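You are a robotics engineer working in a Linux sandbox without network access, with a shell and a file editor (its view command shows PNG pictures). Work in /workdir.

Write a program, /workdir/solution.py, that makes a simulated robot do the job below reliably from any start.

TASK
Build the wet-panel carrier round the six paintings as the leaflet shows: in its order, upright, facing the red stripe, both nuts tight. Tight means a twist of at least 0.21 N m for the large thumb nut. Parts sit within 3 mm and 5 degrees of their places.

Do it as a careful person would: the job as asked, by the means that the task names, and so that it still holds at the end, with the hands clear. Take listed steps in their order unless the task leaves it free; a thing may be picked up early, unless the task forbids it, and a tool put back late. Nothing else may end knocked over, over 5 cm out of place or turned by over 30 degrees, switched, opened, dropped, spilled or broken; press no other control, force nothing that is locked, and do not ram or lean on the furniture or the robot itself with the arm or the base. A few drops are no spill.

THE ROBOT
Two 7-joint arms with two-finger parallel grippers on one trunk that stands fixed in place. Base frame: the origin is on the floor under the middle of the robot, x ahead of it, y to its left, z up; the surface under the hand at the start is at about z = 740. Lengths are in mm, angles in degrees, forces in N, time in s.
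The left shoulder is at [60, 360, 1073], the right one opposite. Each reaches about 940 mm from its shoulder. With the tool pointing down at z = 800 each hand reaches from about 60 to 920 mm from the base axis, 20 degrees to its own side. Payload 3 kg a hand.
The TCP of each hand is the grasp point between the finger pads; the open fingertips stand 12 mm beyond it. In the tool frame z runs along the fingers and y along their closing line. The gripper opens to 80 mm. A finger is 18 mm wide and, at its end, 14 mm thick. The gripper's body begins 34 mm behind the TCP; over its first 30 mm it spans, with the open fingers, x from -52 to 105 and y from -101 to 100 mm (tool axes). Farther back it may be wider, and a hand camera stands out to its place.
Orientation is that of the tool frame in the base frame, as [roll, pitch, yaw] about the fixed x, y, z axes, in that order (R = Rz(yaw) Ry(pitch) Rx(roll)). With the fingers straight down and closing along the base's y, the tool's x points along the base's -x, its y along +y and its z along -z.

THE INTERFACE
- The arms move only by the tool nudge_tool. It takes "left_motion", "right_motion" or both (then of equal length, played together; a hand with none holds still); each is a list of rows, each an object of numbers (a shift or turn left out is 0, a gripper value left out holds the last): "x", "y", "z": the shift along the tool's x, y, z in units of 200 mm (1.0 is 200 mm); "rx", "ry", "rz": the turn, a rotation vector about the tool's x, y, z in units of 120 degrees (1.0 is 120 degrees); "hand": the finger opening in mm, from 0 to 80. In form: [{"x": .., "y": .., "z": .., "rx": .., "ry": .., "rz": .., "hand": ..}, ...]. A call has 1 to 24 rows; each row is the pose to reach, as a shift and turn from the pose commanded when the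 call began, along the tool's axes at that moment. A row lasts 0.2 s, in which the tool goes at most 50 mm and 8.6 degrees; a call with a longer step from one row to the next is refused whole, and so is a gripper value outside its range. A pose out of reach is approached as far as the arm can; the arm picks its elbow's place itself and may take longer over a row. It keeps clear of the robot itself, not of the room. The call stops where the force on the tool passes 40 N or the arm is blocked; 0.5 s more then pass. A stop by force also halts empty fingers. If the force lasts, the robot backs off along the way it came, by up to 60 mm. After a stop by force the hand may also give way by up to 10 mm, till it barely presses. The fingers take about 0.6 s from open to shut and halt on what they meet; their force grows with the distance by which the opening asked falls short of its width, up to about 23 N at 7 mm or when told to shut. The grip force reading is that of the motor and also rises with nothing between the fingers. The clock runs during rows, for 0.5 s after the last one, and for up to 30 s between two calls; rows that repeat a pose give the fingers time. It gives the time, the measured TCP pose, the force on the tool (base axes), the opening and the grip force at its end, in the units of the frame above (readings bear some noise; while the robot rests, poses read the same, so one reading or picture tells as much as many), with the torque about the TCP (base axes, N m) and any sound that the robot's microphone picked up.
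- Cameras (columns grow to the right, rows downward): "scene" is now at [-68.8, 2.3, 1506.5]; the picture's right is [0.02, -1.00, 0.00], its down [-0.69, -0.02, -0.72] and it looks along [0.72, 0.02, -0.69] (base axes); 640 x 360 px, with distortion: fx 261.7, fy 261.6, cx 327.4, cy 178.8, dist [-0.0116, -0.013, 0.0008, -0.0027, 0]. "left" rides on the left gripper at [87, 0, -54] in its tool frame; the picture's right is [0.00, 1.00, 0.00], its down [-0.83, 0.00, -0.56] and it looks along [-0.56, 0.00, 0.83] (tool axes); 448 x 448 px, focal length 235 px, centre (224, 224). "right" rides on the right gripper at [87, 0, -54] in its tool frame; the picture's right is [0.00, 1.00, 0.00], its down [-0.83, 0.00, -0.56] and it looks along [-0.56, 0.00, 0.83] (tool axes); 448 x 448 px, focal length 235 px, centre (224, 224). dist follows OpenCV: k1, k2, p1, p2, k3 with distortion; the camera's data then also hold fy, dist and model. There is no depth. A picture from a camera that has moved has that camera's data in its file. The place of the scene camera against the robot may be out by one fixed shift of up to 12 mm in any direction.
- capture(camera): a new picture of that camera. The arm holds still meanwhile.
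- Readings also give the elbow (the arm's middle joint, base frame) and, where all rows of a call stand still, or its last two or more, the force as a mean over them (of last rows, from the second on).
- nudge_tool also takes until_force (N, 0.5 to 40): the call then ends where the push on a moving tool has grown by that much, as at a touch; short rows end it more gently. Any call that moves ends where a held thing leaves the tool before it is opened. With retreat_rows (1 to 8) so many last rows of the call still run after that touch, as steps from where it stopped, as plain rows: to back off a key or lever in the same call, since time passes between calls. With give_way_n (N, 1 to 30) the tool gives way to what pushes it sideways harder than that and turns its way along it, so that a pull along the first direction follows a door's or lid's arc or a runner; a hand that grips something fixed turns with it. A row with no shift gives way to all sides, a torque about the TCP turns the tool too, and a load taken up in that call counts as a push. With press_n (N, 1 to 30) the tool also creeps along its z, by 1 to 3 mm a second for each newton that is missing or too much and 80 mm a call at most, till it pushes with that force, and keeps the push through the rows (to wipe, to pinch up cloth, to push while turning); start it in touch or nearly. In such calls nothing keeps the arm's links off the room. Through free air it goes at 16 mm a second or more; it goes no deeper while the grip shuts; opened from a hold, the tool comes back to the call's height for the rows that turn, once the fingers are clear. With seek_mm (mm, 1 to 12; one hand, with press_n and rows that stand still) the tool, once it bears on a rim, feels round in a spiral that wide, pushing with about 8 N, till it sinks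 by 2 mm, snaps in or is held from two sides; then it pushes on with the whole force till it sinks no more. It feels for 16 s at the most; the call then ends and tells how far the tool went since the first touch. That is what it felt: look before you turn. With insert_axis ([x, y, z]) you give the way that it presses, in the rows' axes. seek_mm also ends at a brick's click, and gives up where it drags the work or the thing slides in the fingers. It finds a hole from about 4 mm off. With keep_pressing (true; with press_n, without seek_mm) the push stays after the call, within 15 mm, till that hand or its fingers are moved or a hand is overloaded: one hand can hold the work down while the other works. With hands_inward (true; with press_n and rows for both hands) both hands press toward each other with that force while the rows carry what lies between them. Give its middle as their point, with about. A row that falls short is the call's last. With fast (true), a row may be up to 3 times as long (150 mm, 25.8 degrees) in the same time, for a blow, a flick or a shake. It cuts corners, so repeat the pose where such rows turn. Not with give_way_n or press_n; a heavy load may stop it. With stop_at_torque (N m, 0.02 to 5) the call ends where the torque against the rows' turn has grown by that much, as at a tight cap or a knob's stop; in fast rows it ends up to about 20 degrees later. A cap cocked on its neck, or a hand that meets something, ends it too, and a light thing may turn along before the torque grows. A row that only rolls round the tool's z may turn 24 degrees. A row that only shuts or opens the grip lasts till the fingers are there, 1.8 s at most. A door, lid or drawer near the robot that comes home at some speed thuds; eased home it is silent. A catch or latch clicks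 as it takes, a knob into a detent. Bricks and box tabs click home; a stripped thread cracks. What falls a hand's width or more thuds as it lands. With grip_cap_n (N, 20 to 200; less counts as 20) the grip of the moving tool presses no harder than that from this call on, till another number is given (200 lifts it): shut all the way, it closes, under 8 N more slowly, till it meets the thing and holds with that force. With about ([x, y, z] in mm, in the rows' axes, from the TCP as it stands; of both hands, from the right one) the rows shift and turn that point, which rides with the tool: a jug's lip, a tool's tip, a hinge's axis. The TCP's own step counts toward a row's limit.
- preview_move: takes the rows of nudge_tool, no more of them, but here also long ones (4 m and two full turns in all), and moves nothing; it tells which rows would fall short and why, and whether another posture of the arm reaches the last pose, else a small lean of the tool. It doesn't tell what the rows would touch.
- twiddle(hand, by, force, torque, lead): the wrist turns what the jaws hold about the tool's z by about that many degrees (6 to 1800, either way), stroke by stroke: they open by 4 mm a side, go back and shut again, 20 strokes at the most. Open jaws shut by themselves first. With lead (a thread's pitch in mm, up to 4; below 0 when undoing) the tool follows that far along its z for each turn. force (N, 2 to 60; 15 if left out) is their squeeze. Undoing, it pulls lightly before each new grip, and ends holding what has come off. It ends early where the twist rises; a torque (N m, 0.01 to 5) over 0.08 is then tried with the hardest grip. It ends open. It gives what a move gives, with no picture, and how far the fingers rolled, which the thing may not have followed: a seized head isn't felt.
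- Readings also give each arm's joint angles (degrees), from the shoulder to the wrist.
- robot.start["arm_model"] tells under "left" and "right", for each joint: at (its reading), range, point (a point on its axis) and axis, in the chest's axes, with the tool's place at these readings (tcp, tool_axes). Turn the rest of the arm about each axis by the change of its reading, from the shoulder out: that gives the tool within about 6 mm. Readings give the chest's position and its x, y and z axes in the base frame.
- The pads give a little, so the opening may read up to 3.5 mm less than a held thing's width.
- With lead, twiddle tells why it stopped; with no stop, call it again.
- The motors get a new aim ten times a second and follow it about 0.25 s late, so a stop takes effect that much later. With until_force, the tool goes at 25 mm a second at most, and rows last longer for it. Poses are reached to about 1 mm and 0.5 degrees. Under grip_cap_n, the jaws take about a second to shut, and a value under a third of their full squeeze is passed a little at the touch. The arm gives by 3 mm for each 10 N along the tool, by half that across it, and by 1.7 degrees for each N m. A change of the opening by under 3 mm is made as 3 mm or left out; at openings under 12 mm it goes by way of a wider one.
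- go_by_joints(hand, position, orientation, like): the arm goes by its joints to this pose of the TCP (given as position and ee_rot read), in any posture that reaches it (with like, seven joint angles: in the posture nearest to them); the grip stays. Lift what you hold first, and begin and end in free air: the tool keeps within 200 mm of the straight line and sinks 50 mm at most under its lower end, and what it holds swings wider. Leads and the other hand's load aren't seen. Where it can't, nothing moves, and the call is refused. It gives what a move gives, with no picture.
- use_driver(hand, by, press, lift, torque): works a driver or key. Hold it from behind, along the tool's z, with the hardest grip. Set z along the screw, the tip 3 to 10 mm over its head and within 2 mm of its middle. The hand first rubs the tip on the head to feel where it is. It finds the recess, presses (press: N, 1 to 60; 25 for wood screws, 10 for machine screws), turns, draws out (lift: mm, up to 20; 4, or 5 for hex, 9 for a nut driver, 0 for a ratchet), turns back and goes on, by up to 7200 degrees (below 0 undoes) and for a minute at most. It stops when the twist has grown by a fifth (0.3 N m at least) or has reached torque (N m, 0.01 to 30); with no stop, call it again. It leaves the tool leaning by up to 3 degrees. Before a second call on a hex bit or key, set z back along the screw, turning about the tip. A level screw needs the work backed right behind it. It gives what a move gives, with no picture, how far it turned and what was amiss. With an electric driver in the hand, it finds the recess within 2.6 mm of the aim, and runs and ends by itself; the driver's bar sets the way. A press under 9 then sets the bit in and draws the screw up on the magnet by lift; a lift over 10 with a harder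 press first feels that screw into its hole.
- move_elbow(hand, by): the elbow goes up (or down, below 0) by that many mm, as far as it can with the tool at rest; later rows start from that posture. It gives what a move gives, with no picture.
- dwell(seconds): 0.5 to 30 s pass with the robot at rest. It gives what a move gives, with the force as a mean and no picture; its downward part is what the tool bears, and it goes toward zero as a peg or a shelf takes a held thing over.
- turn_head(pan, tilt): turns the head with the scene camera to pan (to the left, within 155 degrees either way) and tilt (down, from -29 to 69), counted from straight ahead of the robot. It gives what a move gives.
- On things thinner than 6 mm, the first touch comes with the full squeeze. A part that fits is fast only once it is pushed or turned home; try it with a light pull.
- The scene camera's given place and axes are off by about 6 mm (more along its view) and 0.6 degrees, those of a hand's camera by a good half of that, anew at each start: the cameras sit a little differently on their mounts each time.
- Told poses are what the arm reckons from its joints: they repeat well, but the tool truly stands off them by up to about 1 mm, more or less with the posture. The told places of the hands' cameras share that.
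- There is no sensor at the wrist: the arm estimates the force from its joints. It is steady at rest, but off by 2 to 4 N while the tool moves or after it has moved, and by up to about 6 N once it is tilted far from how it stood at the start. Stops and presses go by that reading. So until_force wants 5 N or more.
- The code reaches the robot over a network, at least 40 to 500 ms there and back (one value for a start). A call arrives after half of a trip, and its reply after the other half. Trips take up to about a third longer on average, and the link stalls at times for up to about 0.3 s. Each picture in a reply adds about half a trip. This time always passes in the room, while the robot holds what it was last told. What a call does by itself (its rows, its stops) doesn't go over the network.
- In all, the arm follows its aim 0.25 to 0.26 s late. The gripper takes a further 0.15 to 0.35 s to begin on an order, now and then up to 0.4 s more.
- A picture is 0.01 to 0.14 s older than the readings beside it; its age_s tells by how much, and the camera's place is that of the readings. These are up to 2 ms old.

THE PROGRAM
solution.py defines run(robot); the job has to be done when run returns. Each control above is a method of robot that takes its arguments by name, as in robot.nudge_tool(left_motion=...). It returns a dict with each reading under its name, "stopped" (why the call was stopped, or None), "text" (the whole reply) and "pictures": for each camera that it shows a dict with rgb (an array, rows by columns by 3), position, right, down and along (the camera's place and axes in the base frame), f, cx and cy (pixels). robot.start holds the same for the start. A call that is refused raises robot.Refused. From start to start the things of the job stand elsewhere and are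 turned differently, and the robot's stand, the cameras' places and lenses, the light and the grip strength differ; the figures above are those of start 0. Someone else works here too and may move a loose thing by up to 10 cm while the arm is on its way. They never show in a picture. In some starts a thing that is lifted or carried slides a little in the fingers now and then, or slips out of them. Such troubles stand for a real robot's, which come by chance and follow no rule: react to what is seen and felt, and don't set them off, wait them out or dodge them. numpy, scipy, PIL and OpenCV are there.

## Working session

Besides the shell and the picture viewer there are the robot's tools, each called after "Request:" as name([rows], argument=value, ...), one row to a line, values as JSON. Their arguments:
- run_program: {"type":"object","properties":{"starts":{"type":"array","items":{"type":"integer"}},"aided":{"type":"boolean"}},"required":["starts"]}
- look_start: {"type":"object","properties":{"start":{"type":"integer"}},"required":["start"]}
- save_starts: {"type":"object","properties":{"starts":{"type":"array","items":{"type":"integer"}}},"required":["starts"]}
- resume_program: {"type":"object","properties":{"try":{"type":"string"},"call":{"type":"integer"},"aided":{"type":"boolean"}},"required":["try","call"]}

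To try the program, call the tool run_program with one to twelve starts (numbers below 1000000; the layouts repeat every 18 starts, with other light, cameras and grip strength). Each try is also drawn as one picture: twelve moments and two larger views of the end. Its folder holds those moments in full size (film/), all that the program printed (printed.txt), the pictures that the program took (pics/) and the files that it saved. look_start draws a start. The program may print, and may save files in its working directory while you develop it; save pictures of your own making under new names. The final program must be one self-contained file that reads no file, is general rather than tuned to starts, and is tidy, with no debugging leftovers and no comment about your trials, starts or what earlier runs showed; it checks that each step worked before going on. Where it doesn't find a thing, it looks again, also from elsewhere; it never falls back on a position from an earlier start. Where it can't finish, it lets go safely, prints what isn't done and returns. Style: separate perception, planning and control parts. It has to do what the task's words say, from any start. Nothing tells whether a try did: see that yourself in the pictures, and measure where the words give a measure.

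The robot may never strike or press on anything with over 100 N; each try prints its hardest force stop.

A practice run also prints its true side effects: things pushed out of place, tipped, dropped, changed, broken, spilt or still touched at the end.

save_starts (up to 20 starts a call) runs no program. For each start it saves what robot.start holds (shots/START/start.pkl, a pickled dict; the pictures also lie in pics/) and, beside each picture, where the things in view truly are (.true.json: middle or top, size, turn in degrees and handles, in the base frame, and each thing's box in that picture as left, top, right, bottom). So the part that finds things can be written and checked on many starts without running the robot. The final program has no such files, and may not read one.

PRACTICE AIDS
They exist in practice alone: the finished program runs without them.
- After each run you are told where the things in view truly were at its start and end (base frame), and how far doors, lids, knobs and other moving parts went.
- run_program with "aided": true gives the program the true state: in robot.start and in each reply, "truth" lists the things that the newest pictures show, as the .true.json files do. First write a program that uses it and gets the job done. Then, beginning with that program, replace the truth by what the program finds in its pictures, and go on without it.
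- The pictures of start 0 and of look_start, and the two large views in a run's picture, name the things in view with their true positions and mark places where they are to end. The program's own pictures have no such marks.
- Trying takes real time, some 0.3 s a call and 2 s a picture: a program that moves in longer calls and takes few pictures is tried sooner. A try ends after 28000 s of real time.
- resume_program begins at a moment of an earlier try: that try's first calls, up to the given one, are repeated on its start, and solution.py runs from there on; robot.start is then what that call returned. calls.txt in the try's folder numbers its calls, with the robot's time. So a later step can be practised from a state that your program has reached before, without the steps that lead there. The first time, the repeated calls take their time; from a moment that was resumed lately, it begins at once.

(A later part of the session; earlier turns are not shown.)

```bash
cd /workdir; cat src/e_planning.py
```

```text
# =====================================================================================
# Planning: grips, places and the site to build on
# =====================================================================================

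Grip = namedtuple("Grip", "cost end pose")
Choice = namedtuple("Choice", "cost hand part grip seat")
Chore = namedtuple("Chore", "part goal")
Stroke = namedtuple("Stroke", "hand grip side shift poses")

# For each kind: the opening to come with, the width between the pads, the opening to let go with, the
# lift that frees it, and the heights above its seat at which it goes in and at which it may be let go.
Handling = namedtuple("Handling", "opening width release lift entry drop")
HANDLING = {
    "wall": Handling(44, 16, 30, 18, 14, 0),
    "guard": Handling(16, 4, 12, 22, 120, 35),
    "painting": Handling(24, 4, 12, 22, 120, 35),
    "bar": Handling(70, 48, 62, 12, 54, 0),
    "handle": Handling(34, 12.4, 26, 12, 42, 0),
    "nut": Handling(44, 27, 38, 12, 25, 7),
    "floor": Handling(36, 6, 30, 0, 0, 0),
}
SMALL = ("nut", "handle", "bar")

# The leaflet's steps: the name of the part, and its places on the floor, each with the poses that fill it.
LEAFLET = [("wall", [[frame(side * WALL_X, 0, FLOOR_TOP, 90 + 90 * side)] for side in (-1, 1)]),
           ("guard", [[frame(0, y, FLOOR_TOP, turn) for turn in (0, 180)] for y in GROOVE_Y[[0, -1]]])]
LEAFLET += [(colour + " painting", [[frame(0, y, FLOOR_TOP)]])
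            for colour, y in zip(("purple", "blue", "green", "yellow", "orange", "red"), GROOVE_Y[1:])]
LEAFLET += [("bar", [[frame(0, 0, BAR_SEAT, turn) for turn in (0, 180)]]),
            ("handle", [[frame(0, 0, HANDLE_SEAT, turn) for turn in (0, 180)]]),
            ("nut", [[frame(side * ROD_X, 0, NUT_SEAT, turn) for turn in range(0, 360, 45)] for side in (-1, 1)])]


def grip_list(ends, *ways):
    """Grips from each end of a part. A way is a cost, a shift along the part, a height and a lean."""
    return sorted((Grip(cost, end, frame(yaw=end) @ tool_pose(shift, 0, height, 0, lean))
                   for end in ends for cost, shift, height, lean in ways), key=lambda grip: grip.cost)


GRIPS = {
    "wall": grip_list((90, -90), (0, -36, 88, 0), (1, -50, 88, 0), (2, 36, 88, 0), (3, -27, 107, 0), (4, -45, 100, 15)),
    "guard": grip_list((0, 180), (0, 0, 22, -20), (1.5, 76, 33, -55), (2, 78, 35, -48), (3, 79, 38, -38)),
    "painting": grip_list((0, 180), (0, 0, 80, 0), (1, -20, 80, 0)),
    "bar": grip_list((0, 180), (0, -30, 13.5, 0), (0.5, -52, 13.5, 0), (0.5, -5, 13.5, 0), (1.5, 25, 13.5, 0),
                     (2, 52, 13.5, 0), (2, -48, 15.5, 15), (3, 45, 16.5, -30)),
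    "handle": grip_list((0, 180), (0, -15, 46, 0), (0.5, 0, 46, 0), (1, -22, 46, 0), (1.5, 22, 46, 0), (2, -22, 46, 15)),
    "nut": grip_list(range(0, 360, 15), (0, 0, 14, 0), (2, -1, 16, 14), (2, 1, 16, -14), (4, 2, 17, -28)),
    "floor": grip_list(range(0, 360, 30), (0, 0, 143, 0), (1, 0, 143, -18), (2, 0, 143, -35), (2, 0, 150, 0)),
}
# Half the angle of one turn of a nut, and how far behind a drawn rod the floor's point of turning lies.
SWING = 44.0
TRAIL = 245.0


def middle_grip(grip):
    """The grip on a guard's middle that faces the same way as another grip."""
    return next(middle for middle in GRIPS["guard"] if middle.end == grip.end)


def empty_room(hand, parts, front=None):
    return Room(hand, parts, PARK, {name: 80.0 for name in HANDS}, front)


def strain(room, poses, opening, enough=12.0):
    """The cost of coming near the limits of reach and room at these poses; infinite beyond them."""
    reach = min(reach_left(room.hand, pose) for pose in poses)
    if reach < 4:
        return np.inf
    spare = min(room.spare(pose, opening, loaded=False) for pose in poses)
    return np.inf if spare < 2 else (max(24 - reach, 0) / 10) ** 2 + (max(enough - spare, 0) / 5) ** 2


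def backed(tool):
    """The pose from which a hand looks before it takes a thing, and to which it draws back afterwards."""
    return raised(tool @ frame(z=-25), 35)


def taking_poses(pose, grip, kind):
    tool = pose @ grip.pose
    return [tool, tool @ frame(z=-25), raised(tool @ frame(z=-25), 17), raised(tool, HANDLING[kind].lift + 15)]


def seating_strain(room, kind, grip, floor, seat):
    """The cost of bringing a part to its seat with a grip."""
    handling = HANDLING[kind]
    if floor is None:
        return strain(room, taking_poses(seat, grip, kind), handling.release)
    tool = floor @ seat @ (middle_grip(grip) if kind == "guard" else grip).pose
    return strain(room, [raised(tool, height) for height in (handling.drop, handling.entry)], handling.release, 4.0)


def choose(parts, part, seats, floor=None, moved=None):
    """The best hand, grip and seat for a part. The seats count from the floor's pose, or else lie on the table.

    moved is a holder that goes along with the part.
    """
    best = Choice(np.inf, None, part, None, None)
    for hand in HANDS:
        room = empty_room(hand, [thing for thing in parts if not thing.rides_on(moved or part)])
        bias = np.linalg.norm(part.world()[:3, 3] - shoulder(hand)) / 2000
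        for grip in GRIPS[part.kind]:
            if grip.cost + bias >= best.cost:
                break
            cost = grip.cost + bias + strain(room, taking_poses(part.world(), grip, part.kind), HANDLING[part.kind].opening)
            for seat in seats:
                total = cost + seating_strain(room, part.kind, grip, floor, seat) if cost < best.cost else np.inf
                if total < best.cost:
                    best = Choice(total, hand, part, grip, seat)
    return best


def of_kind(parts, *kinds):
    return [part for part in parts if part.kind in kinds]


def floor_of(parts):
    return of_kind(parts, "floor")[0]


def open_steps(parts):
    """The leaflet's steps that are still to do: the parts that are left for each, and its empty places."""
    floor = floor_of(parts)
    for name, places in LEAFLET:
        named = [part for part in parts if part.name == name]
        empty = [seats for seats in places
                 if not any(part.parent is floor and np.linalg.norm((part.pose - seats[0])[:2, 3]) < 8 for part in named)]
        if empty:
            yield [part for part in named if part.parent is not floor], empty


def pairing(parts, left, places):
    """The cheapest way to share out the places of a step among the parts that are left for it."""
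    floor = floor_of(parts).pose
    ways = [[choose(parts, part, seats, floor) for part, seats in zip(order, places)] for order in itertools.permutations(left)]
    return min(ways, key=lambda choices: sum(min(choice.cost, 1000) for choice in choices))


def next_choice(parts, left, places):
    return min(pairing(parts, left, places), key=lambda choice: choice.cost)


def turning_choice(parts, side):
    """The cost, the hand and the yaw on the floor about which it can turn a nut to and fro."""
    floor, answers = floor_of(parts).pose, []
    for hand, yaw in itertools.product(HANDS, (0, 180)):
        poses = [floor @ tool_pose(side * ROD_X, 0, NUT_SEAT + 20, yaw + turn) for turn in (-SWING, 0, SWING)]
        answers.append((strain(empty_room(hand, of_kind(parts, "leaflet")), poses, 38)
                        - min(reach_left(hand, pose) for pose in poses) / 2000, hand, yaw))
    return min(answers)


def rehearse(parts):
    """Puts the walls and panels among these parts in their places. Returns the cost, and the hand's boxes at the grips."""
    total, boxes = sum(turning_choice(parts, side)[0] for side in (-1, 1)), []
    while total < np.inf:
        left, places = next(open_steps(parts), ([], []))
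        if not left or left[0].kind in SMALL:
            break
        choice = next_choice(parts, left, places)
        total += choice.cost
        if choice.hand:
            taking = choice.part.world() @ choice.grip.pose
            boxes += [(taking, PALM_BOXES), (taking, finger_boxes(HANDLING[choice.part.kind].opening))]
            choice.part.parent, choice.part.pose = floor_of(parts), choice.seat
    return total, boxes


def loose(parts):
    """The small parts that lie on the table."""
    return [part for part in of_kind(parts, *SMALL) if part.parent is None]


def footprints(parts, base, poses):
    """The boxes of a thing on the table and of all that it bears, at each of the poses."""
    return [(pose @ inverse(base.pose) @ part.world(), part.shape.hull) for pose in poses for part in parts if part.rides_on(base)]


def lies_in(area, part, pose):
    """Whether a part keeps to the area, save for a rim so narrow that it would stand firm at a table's edge."""
    corners = apply(pose, box_corners(np.array(part.shape.bounds)) * 0.8)[:, :2]
    return bool((corners >= area[0]).all() and (corners <= area[1]).all())


def perch(parts, area, choice):
    """A free place on the table where a guard can stand while the fingers slide from its corner to its middle, or None."""
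    guard, room = choice.part, empty_room(choice.hand, [part for part in parts if part is not choice.part])
    start, corner, middle = guard.world(), choice.grip.pose, middle_grip(choice.grip).pose
    grid = itertools.product(np.arange(area[0][0], area[1][0], 15), np.arange(area[0][1], area[1][1], 30), range(-90, 91, 15))
    spots = sorted((np.hypot(x - start[0, 3], y - start[1, 3]) / 200 + abs(turn) / 60, x, y, turn) for x, y, turn in grid)
    best = (np.inf, None)
    for cost, x, y, turn in spots:
        spot = frame(x, y, TABLE, yaw_of(start) + turn)
        if cost > best[0]:
            break
        if lies_in(area, guard, spot) and Solids([(spot, guard.shape.hull)]).gap_to(room.things) > 20:
            poses = [spot @ corner, blend(choice.hand, spot @ corner, spot @ middle, 0.5), spot @ middle]
            cost += strain(room, poses + [raised(pose, 40) for pose in poses[::2]], HANDLING["guard"].opening, 20.0)
            best = min(best, (cost, spot), key=lambda answer: answer[0])
    return best[1]


def rack_goal(parts, rack):
    """Where a rack has to be drawn to, across its paintings' faces, for all of them to be in reach; None if they are."""
    def reach(pose):
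        return min((max(min(reach_left(hand, tool) for tool in taking_poses(pose @ part.pose, grip, "painting"))
                        for hand in HANDS for grip in GRIPS["painting"])
                    for part in of_kind(parts, "painting") if part.parent is rack), default=np.inf)

    poses = [rack.pose @ frame(y=shift) for shift in sorted(range(-150, 151, 5), key=abs)]
    return None if reach(rack.pose) > 8 else next((pose for pose in poses if reach(pose) > 24), None)


def rods_of(floor):
    return apply(floor, [(-ROD_X, 0, 0), (ROD_X, 0, 0)])


def site_miss(floor, site):
    return np.linalg.norm(rods_of(floor) - rods_of(site), axis=1)


def drawn(floor, side, shift):
    """The floor's poses while one of its rods is drawn by a shift; it follows like a trailer."""
    rod, tail = apply(floor, [(side * ROD_X, 0, 0), (side * (ROD_X - TRAIL), 0, 0)])
    count, poses = int(np.linalg.norm(shift) / 12) + 1, []
    for _ in range(count):
        rod = rod + shift / count
        ahead = unit(rod - tail)
        tail = rod - TRAIL * ahead
        poses.append(frame(*(rod - ROD_X * ahead), np.degrees(np.arctan2(side * ahead[1], side * ahead[0]))))
    return poses


def next_stroke(parts, floor, site):
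    """The pull at a rod that takes the floor from this pose nearest to its site; None if no rod can be held."""
    options = []
    for side, miss in zip((-1, 1), rods_of(site) - rods_of(floor)):
        shift = miss * min(1, 55 / max(abs(miss @ floor[:3, 1]), 1), 130 / max(np.linalg.norm(miss), 1))
        poses = drawn(floor, side, shift)
        options.append((np.linalg.norm(site_miss(poses[-1], site)), side, shift, poses))
    others = [part for part in parts if not part.rides_on(floor_of(parts))]
    for left, side, shift, poses in sorted(options, key=lambda option: option[0]):
        if left > np.linalg.norm(site_miss(floor, site)) - 3:
            break
        best = (np.inf, None, None)
        for hand in HANDS:
            room = empty_room(hand, others)
            for grip in GRIPS["floor"]:
                tool = floor @ frame(side * ROD_X) @ grip.pose
                cost = grip.cost + np.linalg.norm(tool[:3, 3] - shoulder(hand)) / 2000 + abs(wrap(grip.end - 90 - 90 * side)) / 400
                if cost < best[0]:
                    cost += strain(room, [tool, backed(tool), frame(*shift) @ tool], HANDLING["floor"].opening)
                    best = min(best, (cost, hand, frame(side * ROD_X) @ grip.pose), key=lambda answer: answer[0])
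        if best[1]:
            return Stroke(best[1], best[2], side, shift, poses)
    return None


def floor_way(parts, site, fixed):
    """The number of strokes and the floor's poses on its way to a site, clear of the fixed solids; None if there is none."""
    floor = floor_of(parts)
    poses, wanted = [floor.pose], min(Solids(footprints(parts, floor, [floor.pose])).gap_to(fixed) - 2, 12)
    for count in range(9):
        if site_miss(poses[-1], site).max() < 7:
            return count, poses[1:] + [site] * (count > 0)
        stroke = next_stroke(parts, poses[-1], site)
        if stroke is None or Solids(footprints(parts, floor, stroke.poses)).gap_to(fixed) < wanted:
            break
        poses += stroke.poses
    return None


def likely_sites(parts, area, fixed):
    """Poses of the floor at which both hands reach all over it, with a rough cost; the cheapest first."""
    floor, small = floor_of(parts), [Solids.of_parts([part]) for part in loose(parts)]
    sites = [(0.0, floor.pose)]
    for dx, dy, turn in itertools.product(range(-220, 101, 20), range(-200, 201, 25), (0, -12, 12, -25, 25, -40, 40)):
        site = frame(dx, dy) @ floor.pose @ frame(yaw=turn)
        reach = min(max(reach_left(hand, site @ tool_pose(0, y, 230, yaw)) for yaw in (0, 180)) for hand in HANDS for y in (-45, 45))
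        if reach > 4 and lies_in(area, floor, site) and site_miss(floor.pose, site).max() > 15:
            solids = Solids(footprints(parts, floor, [site]))
            if solids.gap_to(fixed) > 14:
                sites.append((2 + site_miss(floor.pose, site).sum() / 80 + 3 * (max(24 - reach, 0) / 10) ** 2
                              + sum(3 * (solids.gap_to(part) < 12) for part in small), site))
    return sorted(sites, key=lambda entry: entry[0])


def later_cost(built, part):
    """The cost of taking a small part to the place that falls to it, once the parts that come before it are in theirs."""
    there = list(built)
    for left, places in open_steps(built):
        if part in left:
            return next(choice.cost for choice in pairing(there, left, places) if choice.part is part)
        for thing, seats in zip(left, places):
            there[there.index(thing)] = Part(thing.kind, seats[0], floor_of(built))


def free_spot(now, built, index, area, keep_out):
    """A pose on the table to which a small part can be put now, and from where it can be taken later."""
    part, twin = now[index], built[index]
    others = Solids.of_parts([thing for thing in now if thing is not part])
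    grid = itertools.product(np.arange(area[0][0], area[1][0], 14), np.arange(area[0][1], area[1][1], 25))
    spots = [frame(x, y, TABLE, yaw) for x, y in grid for yaw in ([0] if part.kind == "nut" else (90, 60, 120, 0))]
    best, tried = (np.inf, None), []
    for spot in sorted(spots, key=lambda spot: np.linalg.norm(spot[:3, 3] - part.pose[:3, 3])):
        solids = Solids([(spot, part.shape.hull)])
        gap = min(solids.gap_to(keep_out), solids.gap_to(others)) if lies_in(area, part, spot) else 0
        if gap < 16:
            continue
        twin.pose = spot
        cost = later_cost(built, twin) + max(30 - gap, 0) / 10
        if cost < best[0]:
            cost += choose(now, part, [spot, spot @ frame(yaw=180)]).cost - first_cost(now, part)
        best = min(best, (cost, spot), key=lambda answer: answer[0])
        tried.append(cost)
        if best[0] < 1.2 + len(tried) / 25:
            break
    twin.pose = part.pose
    return best[1]


def first_cost(parts, part):
    """The cost of taking a part from where it is."""
    return choose(parts, part, [part.world()]).cost


def clearing(parts, area, goals, sweep):
    """What it costs to build with the floor and the racks at their goals, and the small parts to put aside first."""
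    now, swept = copy.deepcopy(parts), Solids(sweep)
    in_way = [part for part in loose(now) if Solids.of_parts([part]).gap_to(swept) < 10]
    for absent in (in_way, loose(now)):
        built = copy.deepcopy(now)
        for part, goal in goals:
            built[parts.index(part)].pose = goal
        cost, boxes = rehearse([twin for part, twin in zip(now, built) if part not in absent])
        if cost < np.inf:
            break
    else:
        return np.inf, []
    hands, chores = Solids(boxes), []
    keep_out = Solids(sweep + boxes + footprints(built, floor_of(built), [floor_of(built).pose]))
    for _ in range(6):
        costs = {index: later_cost(built, built[index]) for index, part in enumerate(now) if part in loose(now)}
        troubled = [index for index in costs if costs[index] > 6 or now[index] in in_way
                    or Solids.of_parts([now[index]]).gap_to(hands) < 2]
        if not troubled:
            return cost + sum(costs.values()) + 3 * len(chores), chores
        movable = (index for index in troubled if first_cost(now, now[index]) < np.inf)
        index, spot = next(((index, spot) for index in movable for spot in [free_spot(now, built, index, area, keep_out)]
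                            if spot is not None), (None, None))
        if spot is None:
            break
        now[index].pose = built[index].pose = spot
        in_way = [part for part in in_way if part is not now[index]]
        chores.append(Chore(parts[index], spot))
    return np.inf, []


def feasible(parts):
    """Whether all the open steps can be done with things as they stand."""
    built = copy.deepcopy(parts)
    return rehearse(built)[0] < np.inf and all(later_cost(built, part) < np.inf for part in loose(built))


def preparation(parts, area):
    """The chores that bring everything within reach: small parts aside, the floor to its site, the racks nearer.

    None if no way is found.
    """
    floor = floor_of(parts)
    pulls = [Chore(rack, goal) for rack in of_kind(parts, "rack") for goal in [rack_goal(parts, rack)] if goal is not None]
    rack_sweep = [box for rack, goal in pulls for box in footprints(parts, rack, [rack.pose, goal])]
    fixed = Solids(rack_sweep + [(part.world(), part.shape.hull) for part in parts
                                 if not part.rides_on(floor) and part.kind not in SMALL])
    best, rehearsed = (np.inf, None), 0
    for rough, site in likely_sites(parts, area, fixed):
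        if rough > best[0] or rehearsed >= (8 if best[1] else 40):
            break
        found = floor_way(parts, site, fixed)
        if found is None:
            continue
        count, poses = found
        drags = [Chore(floor, site)] * (count > 0) + pulls
        cost, chores = clearing(parts, area, drags, rack_sweep + footprints(parts, floor, poses))
        DEBUG.append(("site", rough, site, count, cost, len(chores)))  #dbg
        best = min(best, (cost + 1.5 * count, chores + drags if cost < np.inf else None), key=lambda answer: answer[0])
        rehearsed += 1
    return best[1]
```

```bash
cd /workdir; cat src/c_finding.py
```

```text
# =====================================================================================
# Perception: finding the things on the table
# =====================================================================================

class Overhead:
    """What several views agree on at a given height, as maps seen from above.

    A cell holds a level edge's strength times the cosine and sine of twice its direction,
    so that clutter cancels out, and how far it stands out by the warm colour of wood.
    """

    CELL = 3.0

    def __init__(self, views, area, known, farthest=750.0):
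        self.views, self.low, self.farthest = views, np.array(area[0], float), farthest
        self.count = np.ceil((np.array(area[1]) - self.low) / self.CELL).astype(int)
        self.masks = [uncovered(view, known).astype(np.float32) for view in views]
        self.levels = {}

    def level(self, height):
        if height not in self.levels:
            xs, ys = np.meshgrid(*[low + (np.arange(2 * count) - 0.5) * self.CELL / 2
                                   for low, count in zip(self.low, self.count)], indexing="ij")
            points = np.stack([xs, ys, np.full(xs.shape, TABLE + height)], -1)
            total, weights = 0.0, 0.6
            for view, mask in zip(self.views, self.masks):
                pixels, depth = view.project(points)
                distance = np.linalg.norm(points - view.eye[:3, 3], axis=-1)
                weight = view.sample(pixels, mask) * view.shows(pixels) * np.clip((self.farthest - distance) / 250, 0, 1)
                total = total + weight[..., None] * self._features(view.sample(pixels), depth / view.focal[0])
                weights = weights + weight
            agreed = cv2.resize((total / weights[..., None]).astype(np.float32), tuple(self.count[::-1]),
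                                interpolation=cv2.INTER_AREA)
            edges, warm = agreed[..., :2], np.maximum(agreed[..., 2] - 0.3, 0)
            self.levels[height] = np.dstack([cv2.GaussianBlur(edges, (0, 0), 0.6) - 0.7 * cv2.GaussianBlur(edges, (0, 0), 3.5),
                                             cv2.GaussianBlur(warm, (0, 0), 1.0) - cv2.GaussianBlur(warm, (0, 0), 9.0)])
        return self.levels[height]

    def _features(self, image, pixel_size):
        smooth = cv2.GaussianBlur(image @ OPPONENT, (0, 0), 0.7)
        along_x, along_y = (cv2.Sobel(smooth, cv2.CV_32F, *order, scale=0.125) for order in ((0, 1), (1, 0)))
        xx, yy, xy = ((a * b).sum(-1) for a, b in ((along_x, along_x), (along_y, along_y), (along_x, along_y)))
        light = np.abs(smooth[..., 0]) + 25
        contrast = np.sqrt((xx + yy) * 150 / light) * pixel_size / (self.CELL / 2)
        strength = sureness(contrast / 1.6) / (xx + yy + 1e-6)
        return np.dstack([(yy - xx) * strength, -2 * xy * strength, np.clip(smooth[..., 1] / light * 6 - 0.5, 0, 1)])

    def likely_poses(self, group, count, yaws, rest=frame()):
        """The poses at which a group of parts fits best, the best first. rest is how it lies over a point of the table."""
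        marks = landmarks(group, rest)
        pad = int(np.linalg.norm(marks[:, :2], axis=1).max() / self.CELL) + 2
        maps = {height: np.pad(self.level(height), ((pad, pad), (pad, pad), (0, 0))) for height in set(marks[:, 2])}
        peaks = []
        for yaw in yaws:
            cells = np.round(apply(frame(yaw=yaw), marks[:, :3])[:, :2] / self.CELL).astype(int) + pad
            score, answers = np.zeros(self.count, np.float32), {}
            for (i, j), (height, direction) in zip(cells, marks[:, 2:]):
                if (height, direction) not in answers:
                    twice = np.radians(2 * (direction + yaw))
                    answers[height, direction] = maps[height] @ np.float32(Z if direction < 0 else [np.cos(twice), np.sin(twice), 0])
                score += answers[height, direction][i:i + self.count[0], j:j + self.count[1]]
            tops = np.argwhere(score >= cv2.dilate(score, np.ones((7, 7), np.uint8)))
            tops = tops[np.argsort(-score[tuple(tops.T)])[:count]]
            peaks += [(score[i, j], *(self.low + np.array([i, j]) * self.CELL), yaw) for i, j in tops]
        chosen = []
        for _, *peak in sorted(peaks, reverse=True):
            if all(np.hypot(peak[0] - x, peak[1] - y) > 14 or abs(wrap(peak[2] - yaw)) > 15 for x, y, yaw in chosen):
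                chosen.append(peak)
            if len(chosen) == count:
                break
        return [frame(x, y, TABLE, yaw) @ rest for x, y, yaw in chosen]


def uncovered(view, parts):
    """The pixels of a view that show neither the fingers nor one of the parts."""
    mask = np.zeros(view.free.shape, np.uint8)
    for part in parts:
        for box in part.shape.boxes if part.kind == "leaflet" else part.shape.hull:
            pixels, depth = view.project(apply(part.world(view.tools), box_corners(box)))
            if depth.min() > 20:
                cv2.fillConvexPoly(mask, cv2.convexHull(np.round(pixels).astype(np.int32)), 1)
    return view.free & (cv2.dilate(mask, np.ones((3, 3), np.uint8)) == 0)


WOOD = {"wall": list(itertools.product([0], np.linspace(-70, 70, 13), (20, 64, WALL_HEIGHT))),
        "stand": list(itertools.product((-15, 15), np.linspace(-58, 58, 9), [STAND_HEIGHT])),
        "bar": list(itertools.product(np.linspace(-108, 108, 9), (-16, 16), [BAR_HEIGHT]))}


def landmarks(group, rest):
    """What shows of a group from above: x, y, height and an edge's direction, or -1 for wood."""
    placed = [(rest @ inverse(group[0].world()) @ part.world(), part) for part in group]

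    def covered(points):
        return any(crosses(apply(inverse(pose), points), 500 * pose[2:3, :3] + 1e-6, part.shape.boxes).any() for pose, part in placed)

    marks = []
    for pose, part in placed:
        marks += [(*apply(pose, point), -1) for point in WOOD.get(part.kind, ()) if tilt_of(pose) < 1]
        for piece in part.shape.pieces:
            along = pose[:3, :3] @ piece[3:6]
            if abs(along[2]) < 0.4 and (piece[6] > 6.2 or part.kind != "wall"):
                across = unit(np.cross(along, Z))
                middle = apply(pose, piece[:3]) + piece[10] * across
                if not covered(middle + [[-1.5], [1.5]] * across + (2 + abs(piece[10])) * Z):
                    marks.append((*middle, np.round(np.degrees(np.arctan2(along[1], along[0]))) % 180))
    return np.round(np.array(marks) / [1, 1, 4, 1]) * [1, 1, 4, 1]


def new_group(kind):
    """A thing as it stands at the start: the part that is on the table, followed by those that it holds."""
    base = Part(kind, frame(z=TABLE))
    if kind == "stand":
        return [base, Part("wall", frame(z=STAND_HEIGHT), base)]
    if kind == "rack":
        return [base] + [Part("painting" if slot else "guard", frame(0, y, SLOT_FLOOR), base) for slot, y in enumerate(SLOT_Y)]
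    return [base]


MOUNT_SLACK = (3, 3, 4.5, 0.35, 0.35, 0.35)
VIEW_SLACK = (0.5, 0.5, 0.5, 0.06, 0.06, 0.06)
TURNS = {"nut": [0], "rack": range(0, 360, 4), "leaflet": range(-130, -49, 2)}


def sliding(part, shift=3.0, turn=2.0):
    """How far the six values of a part that stands on the table may be off."""
    return shift, shift, 0, 0, 0, turn * (part.kind != "nut")


def group_support(views, scene, group):
    """How well the views bear out a group of parts; its weakest member counts half."""
    shares = []
    for part in group:
        share, amount = support(views, scene, part)
        shares.append((share * amount + 0.3 * 5) / (amount + 5))
    return (np.mean(shares) + min(shares)) / 2


def calibrate(views, scene, tolerances):
    """Fits the cameras' mounts together with the things that stand on the table."""
    freedoms = {part: sliding(part, 4, 3) for part in scene if part.parent is None}
    freedoms.update({view.camera: MOUNT_SLACK for view in views})
    refine(views, scene, freedoms, tolerances=tolerances)


def find_floor(views, area):
    """Finds the floor with cameras that aren't calibrated yet, and calibrates them on it."""
    floor, cameras, answers = Part("floor", frame(z=TABLE)), {view.camera for view in views}, []
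    for floor.pose in Overhead(views, area, []).likely_poses([floor], 3, range(0, 180, 4)):
        for camera in cameras:
            camera.pose = np.eye(4)
        calibrate(views, [floor], (7, 5, 4, 3, 2, 1))
        answers.append((group_support(views, [floor], [floor]), floor.pose, {camera: camera.pose for camera in cameras}))
    DEBUG.append(("floor", [a[:2] for a in answers]))  #dbg
    share, floor.pose, mounts = max(answers, key=lambda answer: answer[0])
    for camera in cameras:
        camera.pose = mounts[camera]
    return floor, share


def locate(group, views, known, overhead, tries=4):
    """Puts a group of parts where the views bear it out best, clear of the known ones. Returns that support."""
    base, scene, answers = group[0], known + group, [(0.0, group[0].pose)]
    taken = Solids.of_parts([part for part in known if part.holder is None])
    flips = (0, 180) if base.kind == "stand" else (0,)
    for pose in overhead.likely_poses(group, 60, TURNS.get(base.kind, range(0, 180, 4))):
        for flip in flips:
            base.pose = pose @ frame(yaw=flip)
            if Solids.of_parts(group).gap_to(taken) > -5:
                search(views, scene, base, sliding(base, 6, 4), (1.2, 1.2, 1, 1, 1, 1))
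                refine(views, scene, {base: sliding(base)}, tolerances=(1.5, 1.0))
                answers.append((group_support(views, scene, group), base.pose))
        if len(answers) > tries * len(flips) and max(share for share, _ in answers) > 0.62:
            break
    DEBUG.append((base.kind, answers[1:]))  #dbg
    share, base.pose = max(answers, key=lambda answer: answer[0])
    return share


def colours_at(views, scene, part, points):
    """The colours of points of a part in each view that shows them, and nan in the others."""
    colours = []
    for view in views:
        spots = apply(part.world(view.tools), points)
        pixels, depth = view.project(spots)
        shown = view.shows(pixels) & ~hidden(spots, view, scene) & (depth > 30) & (depth < 750)
        colours.append(np.where(shown[:, None], view.sample(pixels[None])[0], np.nan))
    return np.array(colours)


def known_mean(values, default=0.0):
    values = values[np.isfinite(values)]
    return values.mean() if len(values) > 5 else default


def stripe_lead(views, scene, floor):
    """How much redder the floor is along the edge where its stripe should be than along the opposite one."""
    redness = []
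    for y in (-78, 78):
        red, green, _ = colours_at(views, scene, floor, [(x, y, FLOOR_TOP + 0.5) for x in range(-50, 51, 5)]).T
        redness.append(known_mean((red - green) / (red + green + 10)))
    return redness[0] - redness[1]


def groove_lead(views, scene, wall):
    """How much more the face that should be grooved is striped at the grooves' pitch than the other face."""
    depths = []
    for x in (8.3, -8.3):
        line = [(x, y, z) for z in (40, 60, 80, 100) for y in np.arange(-72, 72, 2.25)]
        light = np.log(colours_at(views, scene, wall, line).sum(2) + 30).reshape(len(views), 4, 8, 8)
        wave = (light * np.exp(2j * np.pi * np.arange(8) / 8)).mean(3).reshape(len(views), -1)
        depths.append(max(abs(known_mean(row)) for row in wave))
    return depths[0] - depths[1]


def facing(views, part, sign):
    """The views that look at one side of a panel from well off its plane."""
    return [view for view in views if sign * unit(apply(inverse(part.world(view.tools)), view.eye[:3, 3]))[1] > 0.2]


def faces_backward(views, scene, painting):
    """Whether the side that should be painted is plain, while the other one shows a picture."""
    spreads = []
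    for sign in (-1, 1):
        grid = [(x, 2.3 * sign, z) for x in range(-66, 67, 4) for z in range(56, 95, 4)]
        shown = [colours[colours.max(1) < 250] for colours in colours_at(facing(views, painting, sign), scene, painting, grid)]
        spreads.append([(colours / (colours.sum(1, keepdims=True) + 20)).std(0).sum() for colours in shown if len(colours) > 200])
    painting.spreads = spreads  #dbg
    return all(spreads) and max(spreads[0]) < 0.028 and min(spreads[1]) > 2.5 * max(spreads[0])


HUES = {"purple": (280, 25), "blue": (216, 20), "green": (112, 28), "yellow": (48, 10), "orange": (25, 8), "red": (1, 10)}


def name_paintings(views, scene, paintings):
    """Names the paintings after their colours, as seen near their tops, where others shine on them least."""
    shares = []
    for painting in paintings:
        colours = [colours_at(views, scene, painting, [(x, 0, PAINTING_HEIGHT + 0.3) for x in range(-70, 71, 2)])]
        for sign in (-1, 1):
            grid = [(x, 2.3 * sign, z) for x in range(-68, 69, 4) for z in range(60, 97, 6)]
            colours.append(colours_at(facing(views, painting, sign), scene, painting, grid))
        colours = np.nan_to_num(np.concatenate([some.reshape(-1, 3) for some in colours]))
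        hue, saturation, value = cv2.cvtColor(np.float32(colours[None] / 255), cv2.COLOR_RGB2HSV)[0].T
        weight = np.clip(saturation - 0.12, 0, 0.4) * np.minimum(value * 3, 1)
        shares.append([np.exp(-0.5 * (wrap(hue - middle) / width) ** 2) @ weight / (weight.sum() + 1)
                       for middle, width in HUES.values()])
    rows, columns = linear_sum_assignment(-np.log(np.array(shares) + 0.02))
    for row, column in zip(rows, columns):
        paintings[row].name = list(HUES)[column] + " painting"
    DEBUG.append(("colours", np.array(shares)))  #dbg
    return np.array(shares)[rows, columns].min()


WORK_AREA = ((300, -740), (1020, 740))
THINGS = ("rack", "rack", "handle", "bar", "stand", "stand", "nut", "nut")
FOUND = 0.55


def turn_round(part):
    part.pose = part.pose @ frame(yaw=180)


def read_details(views, parts):
    """Settles what the outlines leave open: the sides of the stripe, the grooves and the pictures, and the colours.

    Returns whether the stripe and the colours were plain to see.
    """
    floor = next(part for part in parts if part.kind == "floor")
    if stripe_lead(views, parts, floor) < 0:
        turn_round(floor)
    for part in parts:
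        if part.kind == "wall" and groove_lead(views, parts, part) < -0.08:
            turn_round(part)
        if part.kind == "painting" and faces_backward(views, parts, part):
            turn_round(part)
    clearness = name_paintings(views, parts, [part for part in parts if part.kind == "painting"])
    DEBUG.append(("details", stripe_lead(views, parts, floor), clearness))  #dbg
    return stripe_lead(views, parts, floor) > 0.04 and clearness > 0.15


def first_scene(views):
    """All the things of the job as the views show them, and the names of those that they leave in doubt."""
    floor, share = find_floor(views, WORK_AREA)
    parts, doubts = [floor], [] if share >= FOUND else ["floor"]
    for kind in THINGS:
        group = new_group(kind)
        share = locate(group, views, parts, Overhead(views, WORK_AREA, parts))
        if share < FOUND:
            doubts.append(kind)
            continue
        parts += group
        if kind != "nut":
            calibrate(views, parts, (2, 1))
    if not doubts and not read_details(views, parts):
        doubts.append("colours")
    leaflet, middle = new_group("leaflet"), floor.pose[:2, 3]
    if locate(leaflet, views, parts, Overhead(views, (middle + (100, -450), middle + (560, 450)), parts, 1000)) > 0.45:
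        parts += leaflet
    return parts, doubts


def table_area(views, parts):
    """The corners of a rectangle that is all table, and the x of the table's front edge if that shows.

    The rectangle is that round the parts, widened toward the table's edges.
    """
    corners = np.concatenate([apply(part.world(), box_corners(np.array(part.shape.bounds)))[:, :2]
                              for part in parts if part.kind != "leaflet"])
    inner = np.array([corners.min(0), corners.max(0)])
    area, front = inner.copy(), None
    for side, axis in ((0, 0), (0, 1), (1, 1)):
        outward, strip = 2 * side - 1, inner.copy()
        strip[:, axis] = np.sort(inner[side, axis] + outward * np.array([-15, 285]))
        lines = Overhead(views, strip, parts).level(0)[..., 0] * (2 * axis - 1)
        places = strip[0, axis] + Overhead.CELL * np.flatnonzero(np.percentile(lines, 35, axis=1 - axis) > 0.15)
        if len(places):
            edge = places[outward * places < (outward * places).min() + 8].mean()
            area[side, axis] = outward * max(outward * edge - 17, outward * inner[side, axis])
            front = edge if axis == 0 else front
    return area, front


def follow_up(views, parts):
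    """Fits the known things anew, and looks all over for those that have gone. Returns the ones not found."""
    gone = []
    for base in [part for part in parts if part.parent is None and part.kind != "leaflet"]:
        group, pose = [base] + [part for part in parts if part.base is base and part is not base], base.pose
        search(views, parts, base, sliding(base, 9, 5), (1.2, 1.2, 1, 1, 1, 1))
        refine(views, parts, {base: sliding(base)}, tolerances=(1.5, 1.0))
        DEBUG.append(("follow", base.kind, support(views, parts, *group)[0]))  #dbg
        if support(views, parts, *group)[0] < FOUND:
            base.pose = pose
            gone.append(group)
    for group in list(gone):
        known, pose = [part for part in parts if not any(part in missing for missing in gone)], group[0].pose
        locate(group, views, known, Overhead(views, WORK_AREA, known))
        if support(views, known + group, *group)[0] < FOUND:
            group[0].pose = pose
            continue
        gone.remove(group)
        if group[0].kind == "floor" and stripe_lead(views, parts, group[0]) < 0:
            turn_round(group[0])
    return [group[0] for group in gone]


# =====================================================================================
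# Perception: finding what has fallen
# =====================================================================================

# The ways in which a part that has fallen may lie, and the heights of the table, the holders and the carrier under it.
ATTITUDES = {"painting": [frame(roll=roll) for roll in (0, 20, 40, 60, 77, 90)] + [frame(pitch=8, roll=90)],
             "guard": [frame(roll=roll) for roll in (0, 30, 60, 90)] + [frame(pitch=8, roll=90)],
             "wall": [frame(pitch=pitch) for pitch in (0, 81, 90, 99, -81, -90, -99)],
             "bar": [frame(), frame(roll=180)], "handle": [frame(), frame(roll=100)], "nut": [frame()]}
LEVELS = (0, 18)
ANYHOW = (6, 6, 6, 6, 6, 4)
Guess = namedtuple("Guess", "gain share parent pose")


def middle_of(part):
    return apply(part.world(), np.mean(part.shape.bounds, axis=0))


def glimpse(view, point):
    """How large things at a point appear in a view; 0 if it doesn't show the point."""
    pixel, depth = view.project(point[None])
    return float(view.shows(pixel, 25)[0]) / np.linalg.norm(point - view.eye[:3, 3]) * (depth[0] > 30)


def best_views(views, point, count=6):
    return sorted(views, key=lambda view: -glimpse(view, point))[:count]


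def holder_places(parts, part):
    """The free places that a part may have dropped into, each as a holder and a pose on it."""
    places = [(floor_of(parts), seats[0]) for name, step in LEAFLET if name == part.name for seats in step]
    if part.kind == "wall":
        places += [(stand, frame(z=STAND_HEIGHT, yaw=yaw)) for stand in of_kind(parts, "stand") for yaw in (0, 180)]
    if part.kind in PANELS:
        places += [(rack, frame(0, y, SLOT_FLOOR)) for rack in of_kind(parts, "rack") for y in SLOT_Y]
    return [(holder, pose) for holder, pose in places
            if not any(thing is not part and thing.parent is holder and np.abs(thing.pose - pose)[1:3, 3].max() < 10
                       and (thing.kind in PANELS or abs(thing.pose[0, 3] - pose[0, 3]) < 10) for thing in parts)]


def at_rest(part, others):
    """Whether a part lies on the table or on the other solids, and not in them."""
    solids = Solids([(part.pose, part.shape.boxes)])
    return solids.lowest() > TABLE - 4 and -9 < min(solids.lowest() - TABLE, solids.gap_to(others)) < 4


def weigh(views, parts, part, bonus=0.0):
    """The guess that a part is where it is put; its gain tells how much better the views are explained with it than without."""
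    others = [thing for thing in parts if thing is not part]
    near = [thing for thing in others if np.linalg.norm(middle_of(thing) - middle_of(part)) < 220]
    gain = evidence(views, parts, part, *near) - (evidence(views, others, *near) if near else 0)
    return Guess(gain + bonus, support(views, parts, part)[0], part.parent, part.pose)


def holder_guesses(views, parts, part):
    for part.parent, pose in holder_places(parts, part):
        for shift in range(-40, 41, 20) if part.parent.kind == "rack" else [0]:
            part.pose = pose @ frame(x=shift)
            near = best_views(views, middle_of(part))
            if part.parent.kind == "rack":
                search(near, parts, part, (10, 0, 0, 5, 0, 0), (1, 1, 1, 0.5, 1, 1))
            refine(near, parts, {part: (0.7, 0.7, 0.2, 0.7, 0.3, 0.3)}, tolerances=(1.5, 1.0))
            yield weigh(near, parts, part, 10)


def free_guesses(views, parts, part, spot, span, expected):
    """Guesses for a part that lies anyhow within a span of a spot, among them the pose that it is expected at."""
    others = Solids((thing.world(), thing.shape.boxes) for thing in parts if thing is not part)
    overhead = Overhead(best_views(views, np.r_[spot, TABLE], 8), (spot - span, spot + span), [])
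    part.parent, poses = None, [expected]
    for attitude, level in itertools.product(ATTITUDES[part.kind], LEVELS):
        rest = raised(attitude, level - Solids([(attitude, part.shape.boxes)]).lowest())
        likely = overhead.likely_poses([part], 40, range(0, 360, 4), rest)
        poses += [pose for pose in likely if Solids([(pose, part.shape.boxes)]).gap_to(others) > -12][:5]
    for part.pose in poses:
        near = best_views(views, middle_of(part))
        refine(near, parts, {part: ANYHOW}, tolerances=(4, 3, 2, 1))
        if at_rest(part, others):
            yield weigh(near, parts, part)


def sky_lead(views, scene, painting):
    """How much paler the side that should be painted is along its top than along its foot; nan if it doesn't show."""
    paleness = []
    for heights in (range(78, 95, 4), range(18, 35, 4)):
        strip = [(x, -2.3, z) for x in range(-66, 67, 4) for z in heights]
        colours = colours_at(facing(views, painting, -1), scene, painting, strip).reshape(-1, 3)
        paleness.append(known_mean(colours.min(1) / (colours.max(1) + 5), np.nan))
    return paleness[0] - paleness[1]


def choose_twin(views, parts, panel, expected):
    """Of the four poses of a panel that have the same outline, takes the one that its picture and its past suggest."""
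    middle, answers = frame(z=panel.shape.bounds[1][2] / 2), []
    for panel.pose in [panel.pose @ middle @ turn @ inverse(middle)
                       for turn in (frame(), frame(yaw=180), frame(roll=180), frame(pitch=180))]:
        likeness = (np.sum(panel.world()[:3, :3] * expected[:3, :3]) - 1) / 2
        lead = np.nan_to_num(sky_lead(views, parts, panel), nan=0.08) if panel.kind == "painting" else panel.world()[2, 2]
        answers.append((lead + 0.06 * likeness, panel.pose))
    DEBUG.append(("twins", [a[0] for a in answers]))  #dbg
    panel.pose = max(answers, key=lambda answer: answer[0])[1]


def levelled(part):
    """A loose part's pose, turned about its middle till the face that is nearest to level is level."""
    axis = np.argmax(np.abs(part.pose[2, :3]))
    up, middle = part.pose[:3, axis] * np.sign(part.pose[2, axis]), middle_of(part)
    turn = unit(np.cross(up, Z) + 1e-12) * np.degrees(np.arccos(min(up[2], 1.0)))
    return from_twist(np.r_[middle, turn]) @ frame(*-middle) @ part.pose


def on_table(part, pose):
    return raised(pose, TABLE - Solids([(pose, part.shape.boxes)]).lowest())


def find_fallen(views, parts, part, expected, spots, span):
    """Looks for a part in the free holders and round the spots, one after the other. False if it isn't found."""
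    before, found = (part.parent, part.pose), list(holder_guesses(views, parts, part))
    for spot in spots:
        found += free_guesses(views, parts, part, spot, span, expected)
        if any(guess.share > 0.78 and guess.gain > 45 for guess in found):
            break
    DEBUG.append(("fallen", sorted(found, key=lambda guess: -guess.gain)))  #dbg
    best = max(found, key=lambda guess: guess.gain, default=None)
    if best is None or best.gain < 15 or best.share < 0.45:
        part.parent, part.pose = before
        return False
    part.parent, part.pose = best.parent, best.pose
    if part.kind in PANELS:
        choose_twin(best_views(views, middle_of(part)), parts, part, expected)
    if part.parent is None and np.abs(part.pose[2, :3]).max() > np.cos(np.radians(3.5)):
        part.pose = levelled(part)
        if abs(on_table(part, part.pose) - part.pose)[2, 3] < 3:
            part.pose = on_table(part, part.pose)
    return True


DEBUG = []  #dbg
```

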